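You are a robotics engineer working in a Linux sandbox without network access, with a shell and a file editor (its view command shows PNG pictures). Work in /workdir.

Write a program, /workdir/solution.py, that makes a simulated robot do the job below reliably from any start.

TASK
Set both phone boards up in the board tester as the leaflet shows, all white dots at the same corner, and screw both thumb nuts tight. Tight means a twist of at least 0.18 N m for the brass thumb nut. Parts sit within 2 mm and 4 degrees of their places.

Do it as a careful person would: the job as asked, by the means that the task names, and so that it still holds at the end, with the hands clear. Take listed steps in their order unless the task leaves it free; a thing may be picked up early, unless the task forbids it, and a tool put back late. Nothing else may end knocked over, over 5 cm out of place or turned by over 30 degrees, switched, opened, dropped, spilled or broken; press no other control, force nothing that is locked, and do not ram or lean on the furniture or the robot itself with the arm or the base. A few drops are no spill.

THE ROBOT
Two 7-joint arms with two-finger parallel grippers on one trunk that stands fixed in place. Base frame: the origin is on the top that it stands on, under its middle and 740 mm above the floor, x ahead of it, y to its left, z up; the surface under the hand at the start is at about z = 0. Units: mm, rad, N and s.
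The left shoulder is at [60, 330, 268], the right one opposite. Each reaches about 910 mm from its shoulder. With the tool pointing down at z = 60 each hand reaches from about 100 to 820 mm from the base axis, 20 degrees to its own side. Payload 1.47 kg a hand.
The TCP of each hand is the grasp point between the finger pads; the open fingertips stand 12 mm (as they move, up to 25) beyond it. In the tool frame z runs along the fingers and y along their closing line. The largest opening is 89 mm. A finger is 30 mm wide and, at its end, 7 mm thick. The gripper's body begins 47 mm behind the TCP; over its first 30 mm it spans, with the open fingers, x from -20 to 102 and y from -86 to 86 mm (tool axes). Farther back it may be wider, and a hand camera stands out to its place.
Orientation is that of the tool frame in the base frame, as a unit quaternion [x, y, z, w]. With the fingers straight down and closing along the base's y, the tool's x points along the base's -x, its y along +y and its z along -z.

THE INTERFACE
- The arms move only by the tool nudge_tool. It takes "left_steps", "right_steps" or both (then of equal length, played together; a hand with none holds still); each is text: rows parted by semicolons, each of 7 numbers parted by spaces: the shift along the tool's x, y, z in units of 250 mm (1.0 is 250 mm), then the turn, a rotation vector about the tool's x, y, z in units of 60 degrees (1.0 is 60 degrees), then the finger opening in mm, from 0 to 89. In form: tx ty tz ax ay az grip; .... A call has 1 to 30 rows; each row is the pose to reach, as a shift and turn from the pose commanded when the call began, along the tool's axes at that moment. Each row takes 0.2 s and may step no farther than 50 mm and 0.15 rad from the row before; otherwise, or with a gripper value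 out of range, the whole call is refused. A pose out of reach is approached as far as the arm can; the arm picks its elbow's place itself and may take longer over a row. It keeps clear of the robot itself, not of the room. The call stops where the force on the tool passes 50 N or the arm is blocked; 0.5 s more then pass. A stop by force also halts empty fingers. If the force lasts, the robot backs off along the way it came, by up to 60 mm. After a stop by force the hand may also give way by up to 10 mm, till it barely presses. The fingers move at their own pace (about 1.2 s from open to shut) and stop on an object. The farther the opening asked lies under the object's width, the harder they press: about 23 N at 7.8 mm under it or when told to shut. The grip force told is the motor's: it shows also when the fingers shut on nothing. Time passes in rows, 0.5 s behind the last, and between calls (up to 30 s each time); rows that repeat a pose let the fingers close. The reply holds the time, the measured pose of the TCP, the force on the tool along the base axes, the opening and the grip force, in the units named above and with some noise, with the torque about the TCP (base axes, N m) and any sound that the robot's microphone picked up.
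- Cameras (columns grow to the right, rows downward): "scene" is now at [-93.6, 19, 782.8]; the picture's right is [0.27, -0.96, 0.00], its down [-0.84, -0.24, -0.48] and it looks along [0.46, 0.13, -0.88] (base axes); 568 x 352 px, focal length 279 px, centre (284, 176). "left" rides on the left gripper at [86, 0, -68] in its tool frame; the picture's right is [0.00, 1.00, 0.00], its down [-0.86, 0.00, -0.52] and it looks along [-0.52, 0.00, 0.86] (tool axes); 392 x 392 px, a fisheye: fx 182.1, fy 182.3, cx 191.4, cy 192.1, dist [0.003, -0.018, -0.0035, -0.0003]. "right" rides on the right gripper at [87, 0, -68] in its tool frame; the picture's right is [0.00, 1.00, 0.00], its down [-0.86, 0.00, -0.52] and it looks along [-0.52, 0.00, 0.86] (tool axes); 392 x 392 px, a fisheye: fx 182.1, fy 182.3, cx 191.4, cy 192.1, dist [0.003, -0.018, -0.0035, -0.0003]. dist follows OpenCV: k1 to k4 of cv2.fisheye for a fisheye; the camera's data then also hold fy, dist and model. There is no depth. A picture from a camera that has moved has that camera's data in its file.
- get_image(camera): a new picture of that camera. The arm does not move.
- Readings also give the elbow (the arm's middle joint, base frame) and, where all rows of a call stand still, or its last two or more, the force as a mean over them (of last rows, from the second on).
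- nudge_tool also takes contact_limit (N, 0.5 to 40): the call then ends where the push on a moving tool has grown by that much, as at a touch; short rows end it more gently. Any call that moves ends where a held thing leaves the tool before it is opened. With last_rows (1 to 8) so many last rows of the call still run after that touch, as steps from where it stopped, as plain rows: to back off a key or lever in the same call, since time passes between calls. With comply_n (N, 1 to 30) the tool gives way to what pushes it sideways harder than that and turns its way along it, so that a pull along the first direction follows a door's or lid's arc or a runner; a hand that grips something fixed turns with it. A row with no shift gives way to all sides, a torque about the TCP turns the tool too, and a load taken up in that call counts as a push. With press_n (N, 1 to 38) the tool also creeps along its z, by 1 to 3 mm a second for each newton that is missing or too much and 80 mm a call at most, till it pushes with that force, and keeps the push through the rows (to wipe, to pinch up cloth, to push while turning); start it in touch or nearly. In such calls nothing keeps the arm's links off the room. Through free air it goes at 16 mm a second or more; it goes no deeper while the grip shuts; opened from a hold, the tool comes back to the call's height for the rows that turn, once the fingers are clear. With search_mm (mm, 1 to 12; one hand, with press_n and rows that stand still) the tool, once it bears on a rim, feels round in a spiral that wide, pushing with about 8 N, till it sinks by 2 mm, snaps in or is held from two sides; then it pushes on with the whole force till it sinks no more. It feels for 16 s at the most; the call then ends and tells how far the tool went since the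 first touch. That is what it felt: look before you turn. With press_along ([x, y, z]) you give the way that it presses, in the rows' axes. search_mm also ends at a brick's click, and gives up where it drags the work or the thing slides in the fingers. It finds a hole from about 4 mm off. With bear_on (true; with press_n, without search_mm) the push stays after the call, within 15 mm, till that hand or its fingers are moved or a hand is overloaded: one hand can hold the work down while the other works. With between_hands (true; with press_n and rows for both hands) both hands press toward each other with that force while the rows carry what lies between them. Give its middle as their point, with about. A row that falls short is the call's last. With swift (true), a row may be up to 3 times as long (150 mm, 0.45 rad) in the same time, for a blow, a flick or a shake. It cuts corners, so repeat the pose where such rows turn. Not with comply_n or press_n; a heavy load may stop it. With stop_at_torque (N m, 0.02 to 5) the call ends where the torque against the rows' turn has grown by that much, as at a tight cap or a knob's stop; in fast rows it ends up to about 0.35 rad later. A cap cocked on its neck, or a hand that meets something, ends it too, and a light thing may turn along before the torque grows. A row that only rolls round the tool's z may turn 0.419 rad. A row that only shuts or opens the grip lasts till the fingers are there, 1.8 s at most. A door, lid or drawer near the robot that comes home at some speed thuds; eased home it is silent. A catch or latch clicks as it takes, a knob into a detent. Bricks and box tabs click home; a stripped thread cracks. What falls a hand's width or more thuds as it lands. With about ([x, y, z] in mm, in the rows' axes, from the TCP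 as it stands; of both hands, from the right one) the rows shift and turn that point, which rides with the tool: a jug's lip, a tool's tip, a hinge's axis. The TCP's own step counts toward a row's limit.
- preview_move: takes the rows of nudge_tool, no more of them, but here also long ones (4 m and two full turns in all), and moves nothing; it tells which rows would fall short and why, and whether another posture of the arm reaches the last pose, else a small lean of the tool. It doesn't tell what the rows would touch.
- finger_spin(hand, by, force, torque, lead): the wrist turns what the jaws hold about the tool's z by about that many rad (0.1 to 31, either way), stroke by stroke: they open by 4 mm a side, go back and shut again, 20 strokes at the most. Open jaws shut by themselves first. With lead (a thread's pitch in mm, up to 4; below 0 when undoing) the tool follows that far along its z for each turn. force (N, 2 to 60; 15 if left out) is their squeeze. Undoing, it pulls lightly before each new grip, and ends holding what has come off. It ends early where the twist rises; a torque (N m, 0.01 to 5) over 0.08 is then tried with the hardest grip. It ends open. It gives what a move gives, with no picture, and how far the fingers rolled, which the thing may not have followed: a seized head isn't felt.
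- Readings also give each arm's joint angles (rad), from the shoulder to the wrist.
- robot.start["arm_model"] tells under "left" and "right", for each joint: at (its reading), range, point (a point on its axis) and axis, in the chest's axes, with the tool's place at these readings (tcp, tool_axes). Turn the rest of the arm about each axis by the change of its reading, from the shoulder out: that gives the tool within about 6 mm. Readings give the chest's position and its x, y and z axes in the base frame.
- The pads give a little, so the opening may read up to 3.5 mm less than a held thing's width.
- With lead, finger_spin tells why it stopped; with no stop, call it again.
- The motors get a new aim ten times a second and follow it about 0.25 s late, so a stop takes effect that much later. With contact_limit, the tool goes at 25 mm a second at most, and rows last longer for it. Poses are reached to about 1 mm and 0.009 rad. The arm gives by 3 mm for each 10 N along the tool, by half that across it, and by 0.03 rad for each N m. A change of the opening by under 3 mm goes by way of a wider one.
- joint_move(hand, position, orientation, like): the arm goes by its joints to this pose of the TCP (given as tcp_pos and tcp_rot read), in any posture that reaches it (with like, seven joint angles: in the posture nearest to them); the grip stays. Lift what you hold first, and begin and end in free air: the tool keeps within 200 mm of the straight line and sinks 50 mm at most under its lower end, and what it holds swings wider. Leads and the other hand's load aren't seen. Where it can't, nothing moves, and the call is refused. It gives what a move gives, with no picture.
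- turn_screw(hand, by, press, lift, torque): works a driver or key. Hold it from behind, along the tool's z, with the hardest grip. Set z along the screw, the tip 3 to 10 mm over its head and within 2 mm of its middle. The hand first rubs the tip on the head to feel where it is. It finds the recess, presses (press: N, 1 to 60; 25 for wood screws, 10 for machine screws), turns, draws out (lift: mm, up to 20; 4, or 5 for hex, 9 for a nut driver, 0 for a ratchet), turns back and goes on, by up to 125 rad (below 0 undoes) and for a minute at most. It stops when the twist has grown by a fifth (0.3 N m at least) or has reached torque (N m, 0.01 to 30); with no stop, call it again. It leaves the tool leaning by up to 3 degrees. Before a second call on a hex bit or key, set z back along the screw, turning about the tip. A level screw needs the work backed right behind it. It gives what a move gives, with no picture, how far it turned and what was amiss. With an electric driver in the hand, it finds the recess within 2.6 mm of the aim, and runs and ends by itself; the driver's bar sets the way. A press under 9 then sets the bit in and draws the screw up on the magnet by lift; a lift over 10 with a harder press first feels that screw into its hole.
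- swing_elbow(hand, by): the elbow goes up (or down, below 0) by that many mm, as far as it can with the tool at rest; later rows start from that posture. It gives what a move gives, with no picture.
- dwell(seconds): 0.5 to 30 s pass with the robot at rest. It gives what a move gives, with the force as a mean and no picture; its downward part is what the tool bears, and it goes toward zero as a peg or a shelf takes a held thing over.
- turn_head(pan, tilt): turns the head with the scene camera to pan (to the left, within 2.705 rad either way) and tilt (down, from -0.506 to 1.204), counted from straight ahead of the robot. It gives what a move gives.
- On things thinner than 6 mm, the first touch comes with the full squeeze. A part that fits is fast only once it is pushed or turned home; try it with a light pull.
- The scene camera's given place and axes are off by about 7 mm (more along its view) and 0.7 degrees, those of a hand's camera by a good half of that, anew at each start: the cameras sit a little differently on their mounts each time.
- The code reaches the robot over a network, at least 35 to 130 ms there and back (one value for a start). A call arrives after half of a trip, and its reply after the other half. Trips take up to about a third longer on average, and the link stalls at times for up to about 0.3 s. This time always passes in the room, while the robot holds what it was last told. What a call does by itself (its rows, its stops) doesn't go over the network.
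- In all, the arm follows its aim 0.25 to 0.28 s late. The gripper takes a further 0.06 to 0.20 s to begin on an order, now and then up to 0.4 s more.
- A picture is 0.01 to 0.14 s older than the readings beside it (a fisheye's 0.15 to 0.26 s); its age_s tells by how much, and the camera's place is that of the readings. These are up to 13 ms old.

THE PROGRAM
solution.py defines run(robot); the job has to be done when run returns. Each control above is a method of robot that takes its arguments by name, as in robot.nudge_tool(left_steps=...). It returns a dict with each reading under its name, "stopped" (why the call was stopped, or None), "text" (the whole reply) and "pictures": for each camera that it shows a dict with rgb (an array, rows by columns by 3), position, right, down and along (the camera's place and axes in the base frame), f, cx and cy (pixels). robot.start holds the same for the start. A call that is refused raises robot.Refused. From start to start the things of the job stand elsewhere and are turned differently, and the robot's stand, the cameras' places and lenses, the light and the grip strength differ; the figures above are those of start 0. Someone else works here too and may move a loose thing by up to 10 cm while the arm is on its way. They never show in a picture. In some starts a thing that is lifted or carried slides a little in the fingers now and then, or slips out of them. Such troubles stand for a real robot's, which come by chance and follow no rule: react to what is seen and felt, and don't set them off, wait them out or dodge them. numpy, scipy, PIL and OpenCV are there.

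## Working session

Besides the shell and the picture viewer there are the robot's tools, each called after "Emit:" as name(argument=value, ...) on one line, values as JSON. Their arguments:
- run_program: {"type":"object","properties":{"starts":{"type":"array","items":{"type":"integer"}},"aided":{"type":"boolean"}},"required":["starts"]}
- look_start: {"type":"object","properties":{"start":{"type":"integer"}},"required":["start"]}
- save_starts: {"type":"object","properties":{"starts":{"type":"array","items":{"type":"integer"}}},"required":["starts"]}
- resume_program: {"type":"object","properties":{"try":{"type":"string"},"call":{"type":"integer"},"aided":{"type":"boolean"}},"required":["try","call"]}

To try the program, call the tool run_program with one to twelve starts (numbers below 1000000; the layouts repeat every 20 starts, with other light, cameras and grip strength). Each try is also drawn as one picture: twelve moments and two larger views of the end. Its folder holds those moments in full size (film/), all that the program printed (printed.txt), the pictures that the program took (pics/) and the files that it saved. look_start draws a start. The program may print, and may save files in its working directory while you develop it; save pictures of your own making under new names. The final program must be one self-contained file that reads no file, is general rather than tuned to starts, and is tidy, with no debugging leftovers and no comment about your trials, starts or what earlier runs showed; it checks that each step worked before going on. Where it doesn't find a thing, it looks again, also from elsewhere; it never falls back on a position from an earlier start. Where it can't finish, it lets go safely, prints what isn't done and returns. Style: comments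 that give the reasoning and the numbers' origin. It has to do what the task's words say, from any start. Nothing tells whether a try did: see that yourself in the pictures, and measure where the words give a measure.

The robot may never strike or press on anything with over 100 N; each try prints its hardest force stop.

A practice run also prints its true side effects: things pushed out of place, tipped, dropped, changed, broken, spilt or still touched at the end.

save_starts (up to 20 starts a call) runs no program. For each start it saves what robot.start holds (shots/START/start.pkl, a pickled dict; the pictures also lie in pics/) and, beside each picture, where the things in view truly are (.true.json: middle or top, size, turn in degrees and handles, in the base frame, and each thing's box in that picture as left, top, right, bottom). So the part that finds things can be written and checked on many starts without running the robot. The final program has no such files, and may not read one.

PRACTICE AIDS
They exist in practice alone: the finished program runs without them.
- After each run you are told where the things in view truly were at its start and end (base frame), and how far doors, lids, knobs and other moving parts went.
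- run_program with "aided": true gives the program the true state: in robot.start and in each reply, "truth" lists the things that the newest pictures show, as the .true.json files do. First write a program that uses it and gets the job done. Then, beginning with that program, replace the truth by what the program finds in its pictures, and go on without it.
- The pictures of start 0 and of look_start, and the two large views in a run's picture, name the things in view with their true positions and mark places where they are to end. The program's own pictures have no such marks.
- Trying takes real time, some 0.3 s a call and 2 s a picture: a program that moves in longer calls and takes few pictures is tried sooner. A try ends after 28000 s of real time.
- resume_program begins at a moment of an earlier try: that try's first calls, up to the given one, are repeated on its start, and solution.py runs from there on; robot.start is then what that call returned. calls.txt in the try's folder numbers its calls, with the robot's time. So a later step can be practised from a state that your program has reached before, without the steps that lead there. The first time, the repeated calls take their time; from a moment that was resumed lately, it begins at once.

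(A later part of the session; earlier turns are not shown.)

```bash
cd /workdir; ls; ls src tmp runs; cat src/a_head.py
```

```text
body.py
lib0.py
pics
runs
shots
solution.py
src
start0
tmp
runs:
002_start0
003_start0
004_start0
005_start0
006_start17
006_start5

src:
a_head.py
b_vision.py

tmp:
a.png
b.png
col.py
fit0.pkl
fit0.py
kin.py
layouts.json
lib.py
m0.png
m1.png
mont.py
o1.py
t1.py
view.py
"""Set both phone boards up in the board tester and screw its two thumb nuts tight.

The leaflet's order is: black locating plate, green signal board, orange pin plate, blue
logic board, red pressure plate, two brass nuts. All white dots lie at one corner and the
boards' narrow tabs point away from it.

Things are found by colour in the hand cameras' pictures and then measured by fitting their
edges. Each part is looked at again just before it is taken, in the hand just before it is
set down, and in its place afterwards; a part that is not where it belongs is taken again.

Units are mm, rad and N. A pose is a 4 x 4 matrix in the base frame.
"""
from dataclasses import dataclass

import cv2
import numpy as np
from scipy.ndimage import gaussian_filter1d, map_coordinates
from scipy.optimize import least_squares
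from scipy.spatial.transform import Rotation

UP = np.array([0.0, 0.0, 1.0])
inv = np.linalg.inv
norm = np.linalg.norm
rad = np.radians


class Setback(Exception):
    """A step did not work out; a fresh look and another attempt may mend it."""


class Unfinished(Exception):
    """The job cannot go on."""


# ---------------------------------------------------------------------------- geometry

def wrap(angle):
    return (angle + np.pi) % (2 * np.pi) - np.pi


def pose(place=(0, 0, 0), turn=(0, 0, 0)):
    """The pose with this position and rotation vector."""
    result = np.eye(4)
    result[:3, :3] = Rotation.from_rotvec(np.array(turn, float)).as_matrix()
    result[:3, 3] = place
    return result


def level(place, yaw):
    return pose(place, (0, 0, yaw))


def shifted(frame, by):
    return pose(by) @ frame


def at_height(frame, z):
    return shifted(frame, (0, 0, z - frame[2, 3]))


def apply(frame, points):
    return np.asarray(points, float) @ frame[:3, :3].T + frame[:3, 3]


def turn_of(frame):
    return Rotation.from_matrix(frame[:3, :3]).as_rotvec()


def yaw_of(frame):
    return np.arctan2(frame[1, 0], frame[0, 0])


def tilt_of(frame):
    return np.arccos(np.clip(frame[2, 2], -1, 1))


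def apart(a, b):
    """The horizontal distance of two poses."""
    return norm(a[:2, 3] - b[:2, 3])


def turn_between(a, b):
    """The shortest rotation vector that takes unit vector a to b."""
    axis = np.cross(a, b)
    if norm(axis) < 1e-9:
        return np.zeros(3) if a @ b > 0 else np.array([np.pi, 0, 0])
    return axis / norm(axis) * np.arctan2(norm(axis), a @ b)


FLIP = pose(turn=(np.pi, 0, 0))


def tool_pose(place, yaw, lean=(0, 0, 0)):
    """Fingers down, camera side toward yaw, then leant by a rotation vector in tool axes."""
    return level(place, yaw) @ FLIP @ pose(turn=lean)


def yaw_and_lean(tool):
    lean = turn_between(-UP, tool[:3, 2])
    upright = pose(turn=-lean) @ tool
    return yaw_of(upright), upright[:3, :3].T @ lean


# ---------------------------------------------------------------------------- the things
# A part's frame lies in the middle of its underside, z up, with the white dot toward
# (-x, -y). The sizes were measured in calibrated close-ups and by touch.

def box(x0, x1, y0, y1):
    return np.array([(x0, y0), (x1, y0), (x1, y1), (x0, y1)], float)


def disc(x, y, radius, count=16):
    angle = np.arange(count) * 2 * np.pi / count
    return np.c_[x + radius * np.cos(angle), y + radius * np.sin(angle)]


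def edge_points(polygon, top, depth, spacing, inset=0.0):
    """Rows of (x, y, z, outward normal x, y, depth of the side face below that edge)."""
    rows = []
    for a, b in zip(polygon, np.roll(polygon, -1, axis=0)):
        length = norm(b - a)
        way = (b - a) / length
        count = max(1, round((length - 2 * inset) / spacing))
        for s in inset + (np.arange(count) + 0.5) / count * (length - 2 * inset):
            rows.append([*(a + way * s), top, way[1], -way[0], depth])
    return np.array(rows)


def ring_points(x, y, radius, top, depth=0.0, count=10):
    normals = disc(0, 0, 1, count)
    return np.c_[normals * radius + (x, y), np.full(count, top), normals, np.full(count, depth)]


@dataclass
class Shape:
    name: str
    colour: str
    outline: np.ndarray     # counter-clockwise
    top: float              # height of the main upper face
    edges: np.ndarray       # see edge_points
    patches: list           # (colour, polygon) painted over the main colour
    seat: float = 0.0       # height of the underside in the finished stack
    dot: tuple = None
    thin: bool = False      # its side face shows in the same colour as its top

    @property
    def width(self):
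        return np.ptp(self.outline[:, 1])


POST_X = 48.0
POST_TOP = 58.0
BASE_TOP = 20.0
DOT_RADIUS = 3.5


def plate(name, colour, width, top, seat, patches=()):
    outline = box(-60, 60, -width / 2, width / 2)
    dot = (-54.2, 6 - width / 2)
    edges = [edge_points(outline, top, top, 3.5, inset=4), ring_points(*dot, DOT_RADIUS, top),
             ring_points(POST_X, 0, 3.4, top), ring_points(-POST_X, 0, 3.4, top)]
    edges += [edge_points(polygon, top, 0, 3.5, inset=1) for _, polygon in patches]
    return Shape(name, colour, outline, top, np.vstack(edges), list(patches), seat, dot)


def board(name, colour, seat, chips):
    outline = np.array([(-31, -13), (31, -13), (31, 3), (19, 3), (19, 13), (-31, 13)], float)
    edges = [edge_points(outline, 1.6, 1.6, 2, inset=1)]
    # Of a chip only the edges across the board stand clear of the board's outline.
    for _, polygon in chips:
        points = edge_points(polygon, 3.0, 0, 3, inset=2)
        edges.append(points[np.abs(points[:, 3]) > 0.5])
    return Shape(name, colour, outline, 1.6, np.vstack(edges), chips, seat, thin=True)


BASE = Shape("tester base", "grey", box(-75, 75, -45, 45), BASE_TOP,
             np.vstack([edge_points(box(-75, 75, -45, 45), BASE_TOP, BASE_TOP, 4, inset=2),
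                        ring_points(-66.8, -36.2, DOT_RADIUS, BASE_TOP)]),
             [(None, box(-64, 64, -30, 30))], dot=(-66.8, -36.2))
LOCATING = plate("locating plate", "black", 52, 6.0, 20.0)
SIGNAL = board("signal board", "green", 26.0,
               [("grey", box(-22.7, -6.2, -12, 12)), ("grey", box(0.1, 12.3, -12, 12))])
PIN = plate("pin plate", "orange", 44, 6.0, 29.0)
LOGIC = board("logic board", "blue", 35.0,
              [("copper", box(-20.1, -7.9, -12, 12)), ("black", box(-2.5, 11.3, -12, 12))])
PRESSURE = plate("pressure plate", "red", 40, 8.0, 38.0, [(None, box(-14, 14, -7, 7))])
STACK = [LOCATING, SIGNAL, PIN, LOGIC, PRESSURE]

# The nut is a knurled head on a narrower hub.
NUT_RADIUS, NUT_HEIGHT, HUB_RADIUS, HUB_HEIGHT, BORE_RADIUS = 13.0, 15.0, 7.0, 6.0, 3.2
HEAD_MIDDLE = (HUB_HEIGHT + NUT_HEIGHT) / 2
NUT = Shape("thumb nut", "brass", disc(0, 0, NUT_RADIUS), NUT_HEIGHT,
            np.vstack([ring_points(0, 0, NUT_RADIUS, NUT_HEIGHT, NUT_HEIGHT - HUB_HEIGHT, 40),
                       ring_points(0, 0, BORE_RADIUS, NUT_HEIGHT, count=12)]),
            [(None, disc(0, 0, 4))], seat=46.0, thin=True)

# The leaflet is a sheet 420 wide that leans back by 1 in 2 up to a height of 265.
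LEAFLET_HALF, LEAFLET_SLOPE, LEAFLET_TOP = 210.0, 0.5, 265.0


def fingertip(opening):
    """How far the fingertips stand beyond the TCP. They swing on 55 mm links; the formula
    fits touches on the table at openings from 15 to 89 within 0.3 mm."""
    return 25.5 - 55 + np.sqrt(55 ** 2 - (opening / 2 - 8.5) ** 2)


def finger_corners(opening, side):
    """Corners, in the tool frame, of a hull round one finger and its links."""
    tip, pad = fingertip(opening), opening / 2
    section = [(pad, tip), (pad + 8, tip), (pad + 14, tip - 35), (pad + 42, -47), (pad, -47)]
    return np.array([(x, side * y, z) for x in (-15, 15) for y, z in section])


def hand_corners(opening):
    """Corners of the fingers, the gripper's body and the camera."""
    body = [(x, y, z) for x in (-38, 38) for y in (-65, 65) for z in (-47, -150)]
    camera = [(102, y, z) for y in (-25, 25) for z in (-47, -95)]
    return np.vstack([finger_corners(opening, 1), finger_corners(opening, -1), body, camera])
```

```bash
cd /workdir; cat src/b_vision.py; cat tmp/lib.py; cat tmp/t1.py; cat lib0.py
```

```text
# ---------------------------------------------------------------------------- pictures
# Pictures are balanced so that the table mat has this colour; grey things then come out
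# neutral whatever the light and the camera's cast.
MAT = np.array([107.5, 152.4, 127.5])
# Per colour: share of red, share of green, spread of those, range of brightness (mat = 1).
COLOURS = {
    "mat": (0.277, 0.393, 0.022, 0.3, 2.0),
    "wood": (0.405, 0.343, 0.022, 0.4, 2.5),
    "grey": (0.333, 0.333, 0.025, 0.8, 9.0),
    "black": (0.325, 0.328, 0.030, 0.2, 0.85),
    "orange": (0.560, 0.310, 0.045, 0.4, 2.5),
    "red": (0.690, 0.170, 0.075, 0.3, 2.5),
    "blue": (0.190, 0.270, 0.070, 0.3, 2.0),
    "green": (0.230, 0.470, 0.045, 0.25, 1.3),
    "copper": (0.450, 0.310, 0.035, 0.7, 3.0),
    "brass": (0.500, 0.390, 0.050, 0.15, 3.0),
}


def likeness(image, colour):
    """From 0 to 1: how much each pixel of a balanced image looks like that colour."""
    red, green, spread, darkest, brightest = COLOURS[colour]
    total = image.sum(-1) + 1e-3
    off = np.hypot(image[..., 0] / total - red, image[..., 1] / total - green) / spread
    bright = total / MAT.sum()
    gate = np.clip(np.minimum(bright / darkest - 1, 1 - bright / brightest) * 5 + 0.5, 0, 1)
    return (gate / (1 + (off / 1.5) ** 4)).astype(np.float32)


def balanced(rgb):
    """The white gripper body, always at the picture's foot, gives a first balance that is
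    good enough to pick out the mat; the mat then sets colour and brightness."""
    image = rgb.astype(np.float32)
    rows, columns = image.shape[:2]
    body = image[int(0.86 * rows):int(0.94 * rows), int(0.4 * columns):int(0.6 * columns)]
    rough = image / np.median(body.reshape(-1, 3), axis=0)
    red, green, blue = np.moveaxis(rough, -1, 0)
    mat = (green > 1.2 * red) & (green > 1.07 * blue) & (green < 1.4 * blue) & (green > 0.25)
    if mat.sum() < 500:
        return (rough * 225).astype(np.float32)
    return (image / np.median(image[mat], axis=0) * MAT).astype(np.float32)


def camera_pose(picture):
    axes = np.array([picture["right"], picture["down"], picture["along"]]).T
    return pose(picture["position"], Rotation.from_matrix(axes).as_rotvec())


class View:
    """A hand camera's picture with what is needed to measure in it."""

    def __init__(self, picture, mount, correction, opening):
        self.lens = picture
        self.image = balanced(picture["rgb"])
        self.given = camera_pose(picture)
        self.tool = self.given @ inv(mount)
        self.opening = opening
        self.correct(correction)

    def correct(self, correction):
        """Set the camera's true pose, and mask what the hand itself hides."""
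        self.camera = self.given @ correction
        rows, columns = self.image.shape[:2]
        v, u = np.mgrid[:rows, :columns]
        # The image circle ends 195 px from the centre, the gripper's body begins 115 px
        # below it.
        u, v = (u - self.lens["cx"]) / self.lens["f"], (v - self.lens["cy"]) / self.lens["f"]
        self.free = ((np.hypot(u, v) < 1.02) & (v < 0.6)).astype(np.uint8)
        for side in (1, -1):
            self.hide(apply(self.tool, finger_corners(self.opening, side)))

    def hide(self, corners):
        hull = cv2.convexHull(np.round(self.project(corners)).astype(np.int32))
        cv2.fillConvexPoly(self.free, hull, 0)
        cv2.polylines(self.free, [hull], True, 0, 4)

    def project(self, points, camera=None):
        """Pixels of points in the base frame, by OpenCV's fisheye model."""
        camera = self.camera if camera is None else camera
        local = (points - camera[:3, 3]) @ camera[:3, :3]
        radius = np.hypot(local[..., 0], local[..., 1]) + 1e-9
        angle = np.minimum(np.arctan2(radius, local[..., 2]), 1.5)
        bent = angle * np.polyval([*self.lens["dist"][::-1], 1], angle ** 2) / radius
        return np.stack([self.lens["cx"] + self.lens["f"] * bent * local[..., 0],
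                         self.lens["cy"] + self.lens["fy"] * bent * local[..., 1]], -1)

    def shows(self, pixels):
        return map_coordinates(self.free, [pixels[..., 1], pixels[..., 0]], order=0) > 0

    def colours(self, pixels):
        where = [pixels[..., 1], pixels[..., 0]]
        return np.stack([map_coordinates(self.image[..., c], where, order=1, mode="nearest")
                         for c in range(3)], -1)

    def plan(self, area, z, grain):
        """The plane at height z as a map (rows along y, columns along x): each cell's
        place, its colour, and whether the picture shows it."""
        x, y = np.meshgrid(np.arange(area[0], area[1], grain), np.arange(area[2], area[3], grain))
        places = np.stack([x, y, np.full(x.shape, float(z))], -1)
        pixels = self.project(places).astype(np.float32)
        image = cv2.remap(self.image, pixels, None, cv2.INTER_LINEAR)
        return places, image, cv2.remap(self.free, pixels, None, cv2.INTER_NEAREST) > 0


# ---------------------------------------------------------------------------- finding

def stencil(polygon, yaw, reach, grain):
    """A turned polygon as a mask of 2 * reach + 1 cells a side."""
    mask = np.zeros((2 * reach + 1, 2 * reach + 1), np.uint8)
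    corners = (polygon @ level((0, 0, 0), yaw)[:2, :2].T / grain + reach) * 16
    cv2.fillPoly(mask, [np.round(corners).astype(np.int32)], 1, shift=4)
    return mask


def mean_under(field, mask):
    return cv2.filter2D(field, -1, mask.astype(np.float32) / max(mask.sum(), 1),
                        borderType=cv2.BORDER_CONSTANT)


def template_score(fields, shape, yaw, grain):
    """For each cell, how well the shape fits there at this yaw: the share of its face in the
    right colours, less the share of a 4 mm border round it in its main colour."""
    reach = int((norm(shape.outline, axis=1).max() + 6) / grain) + 1
    face = stencil(shape.outline, yaw, reach, grain)
    size = 2 * round(4 / grain) + 1
    border = cv2.dilate(face, np.ones((size, size), np.uint8)) - face
    scores = []
    for colour, polygon in shape.patches:
        patch = stencil(polygon, yaw, reach, grain)
        face = face * (1 - patch)
        if colour:
            scores.append(mean_under(fields[colour], patch))
    main = fields[shape.colour]
    score = mean_under(main, face) - 0.7 * mean_under(main, border)
    if scores:
        score = np.sqrt(np.maximum(score, 0) * np.mean(scores, axis=0).clip(0))
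    return score


def spot(view, shape, area, z, allowed):
    """Search a view for a shape whose top lies near height z. Returns (score, pose) for the
    best few places; allowed(places) tells where the shape may be."""
    grain = 2.0
    places, image, seen = view.plan(area, z, grain)
    seen = seen & allowed(places)
    names = {shape.colour} | {colour for colour, _ in shape.patches if colour}
    fields = {name: likeness(image, name) * seen for name in names}
    # Only the neighbourhoods richest in the shape's colours are searched at every yaw.
    length = norm(shape.outline, axis=1).max()
    size = int(1.2 * length / grain) | 1
    rich = np.prod([cv2.blur(field, (size, size)) for field in fields.values()], axis=0)
    reach = int((2 * length + 10) / grain)
    step = rad(4 if length > 50 else 6)
    yaws = [0.0] if shape is NUT else np.arange(0, np.pi if shape.dot else 2 * np.pi, step)
    found = []
    for _ in range(4):
        row, column = np.unravel_index(np.argmax(rich), rich.shape)
        if rich[row, column] < 0.1 ** len(fields) * 0.3:
            break
        cv2.circle(rich, (int(column), int(row)), int(1.3 * length / grain), 0, -1)
        window = np.s_[max(row - reach, 0):row + reach, max(column - reach, 0):column + reach]
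        near = {name: field[window] for name, field in fields.items()}
        scores = np.array([template_score(near, shape, yaw, grain) for yaw in yaws])
        k, row, column = np.unravel_index(np.argmax(scores), scores.shape)
        where = level(places[window][row, column] - shape.top * UP, yaws[k])
        if all(apart(where, other) > length for _, other in found):
            found.append((float(scores.max()), where))
    return sorted(found, key=lambda item: -item[0])


def dot_contrast(view, shape, where):
    """How much brighter the dot's place is than its surround (0 if hidden)."""
    def brightness(radius):
        ring = np.c_[disc(*shape.dot, radius, 8), np.full(8, shape.top)]
        pixels = view.project(apply(where, ring))
        return np.median(view.colours(pixels).min(-1)) if view.shows(pixels).all() else np.nan
    return float(np.nan_to_num(1 - brightness(5.2) / (brightness(1.5) + 1e-3)))


def find_leaflet(view):
    """(score, pose) of the middle of the leaflet's foot, x pointing into the leaflet: a
    straight edge with mat before it, paper behind it and mat again past its ends."""
    grain = 4.0
    places, image, seen = view.plan((300, 800, -500, 750), 0, grain)
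    mat, paper = likeness(image, "mat") * seen, likeness(image, "grey") * seen
    reach = int((LEAFLET_HALF + 60) / grain)
    best = (0.0, None)
    for yaw in rad(np.arange(-24, 25, 1.5)):
        def mean(field, *limits):
            return mean_under(field, stencil(box(*limits), yaw, reach, grain))
        half = LEAFLET_HALF
        score = (mean(paper, 2, 16, -half, half) - mean(paper, -16, -2, -half, half)
                 - mean(mat, 2, 100, -half, half)
                 - 0.25 * mean(paper, 2, 16, half, half + 40)
                 - 0.25 * mean(paper, 2, 16, -half - 40, -half))
        cell = np.unravel_index(np.argmax(score), score.shape)
        if score[cell] > best[0]:
            best = (float(score[cell]), level(places[cell], yaw))
    return best


# ---------------------------------------------------------------------------- measuring

def find_edges(view, shape, where, reach):
    """Look for each of the shape's edges within reach pixels of where it is expected.
    Returns the model points that should show, where each was seen, the direction in which
    that tells something, and whether a clear edge was there."""
    points = shape.edges[:, :3].copy()
    depth = shape.edges[:, 5]
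    normals = np.c_[shape.edges[:, 3:5], np.zeros(len(points))]
    eye = apply(inv(where), view.camera[:3, 3]) - points
    side = depth * (eye * normals).sum(1) / eye[:, 2]   # the side face's width as seen
    if shape.thin:
        points[side > 0, 2] -= depth[side > 0]
        usable = np.ones(len(points), bool)
    else:
        # A narrow glimpse of the side face would blur into the upper edge.
        usable = (side < 0.4) | (side > 5)
    pixels = view.project(apply(where, points))
    along = view.project(apply(where, points + 0.1 * np.cross(UP, normals))) - pixels
    across = along[:, ::-1] * (1, -1) / (norm(along, axis=1)[:, None] + 1e-9)
    offsets = np.arange(-reach - 2, reach + 2.01, 0.25)
    lines = pixels[:, None] + across[:, None] * offsets[:, None]
    usable &= view.shows(pixels)
    slope = norm(gaussian_filter1d(view.colours(lines), 2.0, axis=1, order=1), axis=2) * 4
    slope *= view.shows(lines)
    peak = np.zeros(slope.shape, bool)
    peak[:, 1:-1] = (slope[:, 1:-1] >= slope[:, :-2]) & (slope[:, 1:-1] > slope[:, 2:])
    merit = slope * peak * np.exp(-0.5 * (offsets / reach) ** 2) * (np.abs(offsets) <= reach)
    best = np.clip(np.argmax(merit, axis=1), 1, len(offsets) - 2)
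    before, top, after = (slope[np.arange(len(best)), best + k] for k in (-1, 0, 1))
    offset = offsets[best] + 0.125 * (before - after) / np.minimum(before - 2 * top + after, -1e-6)
    clear = merit.max(1) > 7    # the pictures' grain gives slopes of about 3 a pixel
    seen = pixels + across * np.clip(offset, -reach, reach)[:, None]
    return points[usable], seen[usable], across[usable], clear[usable]


@dataclass
class Fit:
    where: np.ndarray
    quality: float          # share of the expected edge points seen within 0.7 px
    count: int              # number of those points
    correction: np.ndarray  # further correction of the camera's pose

    @property
    def good(self):
        return self.quality > 0.6 and self.count > 20


# How far a fit may leave its starting pose, as standard deviations of x, y, z and the turns.
FLAT = (30, 30, 0.01, 1e-4, 1e-4, 0.5)
ANY_HEIGHT = (30, 30, 10, 1e-4, 1e-4, 0.5)
ANY_POSE = (30, 30, 10, 0.2, 0.2, 0.5)
# The task puts the hand cameras' mounting error at a good half of 7 mm and 0.7 degrees.
MOUNT_SPREAD = (4, 4, 4, 0.01, 0.01, 0.01)


def fit_edges(views, shape, start, spread, reaches=(4, 2.5, 1.5, 1.5), calibrate=False):
    """Move the shape (and, to calibrate, the camera on its mount) till its edges lie on
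    those in the views."""
    spread = np.array([*spread, *(MOUNT_SPREAD if calibrate else ())], float)
    cameras = [view.camera for view in views]

    def unpack(x):
        x = x * spread
        return start @ pose(x[:3], x[3:6]), pose(x[6:9], x[9:]) if calibrate else np.eye(4)

    def misses(x):
        where, correction = unpack(x)
        return np.concatenate([
            ((view.project(apply(where, points), camera @ correction) - seen) * across).sum(1)
            for view, camera, (points, seen, across, _) in zip(views, cameras, edges)])

    x = np.zeros(len(spread))
    for reach in reaches:
        where, correction = unpack(x)
        edges = []
        for view, camera in zip(views, cameras):
            view.camera = camera @ correction
            edges.append(find_edges(view, shape, where, reach))
            view.camera = camera
        clear = np.concatenate([item[3] for item in edges])
        if clear.sum() < 8:
            return Fit(start, 0.0, 0, np.eye(4))
        # Neighbouring points err alike, so the prior counts as if a point were good to 0.6 px.
        x = least_squares(lambda x: np.r_[misses(x)[clear], 0.6 * x], x, x_scale="jac",
                          loss="cauchy", f_scale=reach / 3.5, max_nfev=15).x
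    hits = clear & (np.abs(misses(x)) < 0.7)
    where, correction = unpack(x)
    return Fit(where, float(hits.mean()), int(hits.sum()), correction)


def measure(view, shape, rough):
    """The best fit near a rough pose. The height is not known, so it is searched along the
    line of sight; the dot, or a board's own pattern, tells which way round the part lies."""
    eye = view.camera[:3, 3]
    top = apply(rough, shape.top * UP)
    fits = []
    for z in (0, 9, 17, 26, 36) if shape is not BASE else (0,):
        place = eye + (top - eye) * (eye[2] - z - shape.top) / (eye[2] - top[2])
        start = level(place - shape.top * UP, yaw_of(rough))
        fits.append(fit_edges([view], shape, start, ANY_HEIGHT, (4, 2.5, 1.5)))
    where = max(fits, key=lambda fit: fit.count).where
    if shape.dot:
        where = max((where, where @ level((0, 0, 0), np.pi)),
                    key=lambda option: dot_contrast(view, shape, option))
    return fit_edges([view], shape, where, ANY_HEIGHT, (2, 1.5))


def fit_nut(views, near):
    """A nut's pose however it lies, from its brass silhouette and dark bore in a few views.
    Returns the pose and the mean squared misfit."""
    ways = disc(0, 0, 1, 24)
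    rim = np.c_[disc(0, 0, 1, 24), np.zeros(24)]
    head = np.vstack([rim * NUT_RADIUS + z * UP for z in (HUB_HEIGHT, NUT_HEIGHT)])
    hub = np.vstack([rim * HUB_RADIUS + z * UP for z in (0, HUB_HEIGHT)])
    patches, sights = [], []
    for view in views:
        brass = likeness(view.image, "brass") * view.free
        middle = view.project(near)
        size = 15 * view.lens["f"] / norm(view.camera[:3, 3] - near)
        grid = np.mgrid[:brass.shape[0], :brass.shape[1]][::-1].reshape(2, -1).T
        for _ in range(4):      # slide onto the middle of the brass
            close = grid[norm(grid - middle, axis=1) < 1.2 * size]
            weight = brass[close[:, 1], close[:, 0]] + 1e-6
            middle = weight @ close / weight.sum() if len(close) else middle
        pixels = grid[(norm(grid - middle, axis=1) < 1.3 * size) & (grid.sum(1) % 2 == 0)]
        pixels = pixels[view.shows(pixels)]
        if len(pixels) < 50:
            continue
        seen = brass[pixels[:, 1], pixels[:, 0]]
        # The bore is far darker than the brass round it.
        bright = view.image.mean(-1).clip(0, 255).astype(np.uint8)
        dark = 1 - bright / (cv2.medianBlur(bright, int(size) | 1) + 1.0)
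        seen = seen * np.clip(1.6 - 3.5 * dark[pixels[:, 1], pixels[:, 0]], 0, 1)
        patches.append((view, pixels @ ways.T, seen))
        sights.append((view, middle))
    if len(patches) < 2:
        return level(near, 0), 1.0
    centre = least_squares(lambda p: np.concatenate([view.project(p) - middle
                                                     for view, middle in sights]), near).x

    def placed(x, axis):
        return (pose(centre + x[:3], turn_between(UP, axis)) @ pose(turn=(*x[3:], 0))
                @ pose(-9.3 * UP))     # the nut's centre of mass is 9.3 above its foot

    def misfit(x, axis):
        where = placed(x, axis)
        rows = []
        for view, reach, seen in patches:
            def inside(points):
                limits = (view.project(apply(where, points)) @ ways.T).max(0)
                return 0.5 - 0.5 * np.tanh((reach - limits).max(1))
            from_above = apply(inv(where), view.camera[:3, 3])[2] > HEAD_MIDDLE
            bore = inside(rim * BORE_RADIUS + NUT_HEIGHT * from_above * UP)
            rows.append(np.maximum(inside(head), inside(hub)) * (1 - bore) - seen)
        return np.concatenate(rows)

    axes = [UP, -UP] + [np.array([*(way * np.sin(tilt)), np.cos(tilt)])
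                        for tilt in rad((30, 60, 90, 120)) for way in disc(0, 0, 1, 12)]
    axes.sort(key=lambda axis: norm(misfit(np.zeros(5), axis)))
    results = [(least_squares(misfit, np.zeros(5), args=(axis,), x_scale=(1, 1, 1, 0.1, 0.1),
                              max_nfev=15), axis) for axis in [UP] + axes[:5]]
    best, axis = min(results, key=lambda item: item[0].cost)
    return placed(best.x, axis), float(np.mean(best.fun ** 2))

import pickle, json, sys, time, glob
exec(open('/workdir/src/a_head.py').read()+open('/workdir/src/b_vision.py').read())
np.set_printoptions(precision=2,suppress=True,linewidth=170)
L=json.load(open('/workdir/tmp/layouts.json'))
MOUNT=np.eye(4); MOUNT[:3,:3]=np.array([[0,1,0],[-0.8567,0,-0.5157],[-0.5157,0,0.8567]]).T; MOUNT[:3,3]=[86,0,-68]
def mont(ims, cols):
    ims=list(ims); rows=[]
    while len(ims)%cols: ims.append(np.zeros_like(ims[0]))
    for i in range(0,len(ims),cols): rows.append(np.hstack(ims[i:i+cols]))
    return np.vstack(rows)
def desc(T): return '[%.2f %.2f %.2f] yaw %.2f tilt %.1f'%(*T[:3,3],np.degrees(yaw_of(T)),np.degrees(tilt_of(T)))
from lib import *
res={}
for s in range(20):
    d=pickle.load(open(f'shots/{s}/start.pkl','rb')); out=[]
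    V={h:View(d['pictures'][h],MOUNT,np.eye(4),89) for h in ['left','right']}
    t0=time.time()
    lf=[find_leaflet(v) for v in V.values()]
    c=L[str(s)]['board tester leaflet']; a=rad(c[3]+90); foot=np.array([c[0]-96.5*np.cos(a),c[1]-96.5*np.sin(a),0])
    out.append('leaf '+' '.join('%.2f %s %.0f'%(sc,np.round((inv(level(foot,a))@T)[:2,3]),np.degrees(wrap(yaw_of(T)-a))) for sc,T in lf))
    T=max(lf,key=lambda i:i[0])[1]
    allowed=lambda P: ~((apply(inv(T),P)[...,0]>-3)&(abs(apply(inv(T),P)[...,1])<230+apply(inv(T),P)[...,0]*1.5))
    for sh in [BASE]+STACK+[NUT]:
        tr=[L[str(s)][n] for n in ([sh.name] if sh is not NUT else ['nut0','nut1'])]
        good=[];bad=[0]
        for v in V.values():
            for sc,w in spot(v,sh,(60,680,-380,620),20 if sh is not NUT else 15,allowed):
                e=min(np.hypot(w[0,3]-t[0],w[1,3]-t[1]) for t in tr)
                ye=np.degrees(wrap(yaw_of(w)-rad(tr[0][3])))
                if sh.dot: ye=(ye+90)%180-90
                if e<22: good.append('%.2f%s'%(sc,'' if sh is NUT or abs(ye)<10 else '(%.0f)'%ye))
                else: bad.append(sc)
        out.append('%s %s F%.2f'%(sh.name[:3],','.join(good),max(bad)))
    print(s,' | '.join(out),'%.1fs'%(time.time()-t0))
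import numpy as np, cv2, pickle
from scipy.spatial.transform import Rotation as Rot
SH={'left':np.array([60,330.]),'right':np.array([60,-330.])}
def wrap(a): return (a+np.pi)%(2*np.pi)-np.pi
def down(yaw):
    c,s=np.cos(yaw),np.sin(yaw)
    return np.array([[c,s,0],[s,-c,0],[0,0,-1.]]).T
def split(R):
    """yaw and lean"""
    z=R[:,2]; ax=np.cross([0,0,-1.],z); n=np.linalg.norm(ax)
    w=ax/n*np.arctan2(n,-z[2]) if n>1e-9 else np.zeros(3)
    R0=Rot.from_rotvec(-w).as_matrix()@R
    yaw=np.arctan2(R0[1,0],R0[0,0])
    return yaw, down(yaw).T@w
def join(yaw,lean): return down(yaw)@Rot.from_rotvec(lean).as_matrix()
class Bot:
    def __init__(s,robot):
        s.r=robot; s.last=robot.start; s.grip={'left':89,'right':89}
        s.cmd={h:s.pose(h) for h in SH}
    def pose(s,h):
        return np.array(s.last[h+'_tcp_pos'],float), Rot.from_quat(s.last[h+'_tcp_rot']).as_matrix()
    def rows(s,h,poses,**kw):
        p0,R0=s.cmd[h]
        txt=[' '.join('%.6f'%v for v in list(R0.T@(p-p0)/250)+list(Rot.from_matrix(R0.T@R).as_rotvec()/np.radians(60)))+' %.1f'%s.grip[h] for p,R in poses]
        s.last=s.r.nudge_tool(**{h+'_steps':';'.join(txt)},**kw)
        s.cmd[h]=poses[-1]
        p,R=s.pose(h)
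        if s.last['stopped'] or np.linalg.norm(p-poses[-1][0])>4 or 'press_n' in kw: s.cmd[h]=(p,R)
        return s.last
    def move(s,h,p,R=None,grip=None,step=45,astep=0.14,hold=0,**kw):
        if grip is not None: s.grip[h]=grip
        p=np.array(p,float); p0,R0=s.cmd[h]
        if R is None: R=R0
        y0,l0=split(R0); y1,l1=split(R)
        az=lambda q: np.arctan2(*(q[:2]-SH[h])[::-1])
        j7=s.last[h+'_joint angles'][6]*(1 if h=='left' else -1)
        y0=az(p0)+j7+wrap(y0-az(p0)-j7)
        y1=y0+wrap(y1-y0) if abs(wrap(y1-y0))<0.1 and np.linalg.norm(p[:2]-p0[:2])<30 else az(p)+wrap(y1-az(p))
        n=int(max(1,np.ceil(np.linalg.norm(p-p0)/step),np.ceil(np.hypot(y1-y0,np.linalg.norm(l1-l0))/astep)))
        poses=[(p0+(p-p0)*i/n,join(y0+(y1-y0)*i/n,l0+(l1-l0)*i/n)) for i in range(1,n+1)]
        poses+=[poses[-1]]*hold
        k=20 if abs(y1-y0)>2.8 else 30
        for i in range(0,len(poses),k):
            if s.rows(h,poses[i:i+k],**kw)['stopped']: break
        return s.last
    def snap(s,h,name):
        r=s.r.get_image(camera=h)
        p=r['pictures'][h]
        pickle.dump(dict(pic=p,reply={k:v for k,v in r.items() if k!='pictures'},last={k:v for k,v in s.last.items() if k!='pictures'}),open('v_%s.pkl'%name,'wb'))
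        return p
def show(r,h):
    return r[h+'_tcp_pos'], r[h+'_tcp_rot'], r[h+'_wrist_force'], r[h+'_finger_gap'], r['stopped'], r[h+'_joint angles']
```

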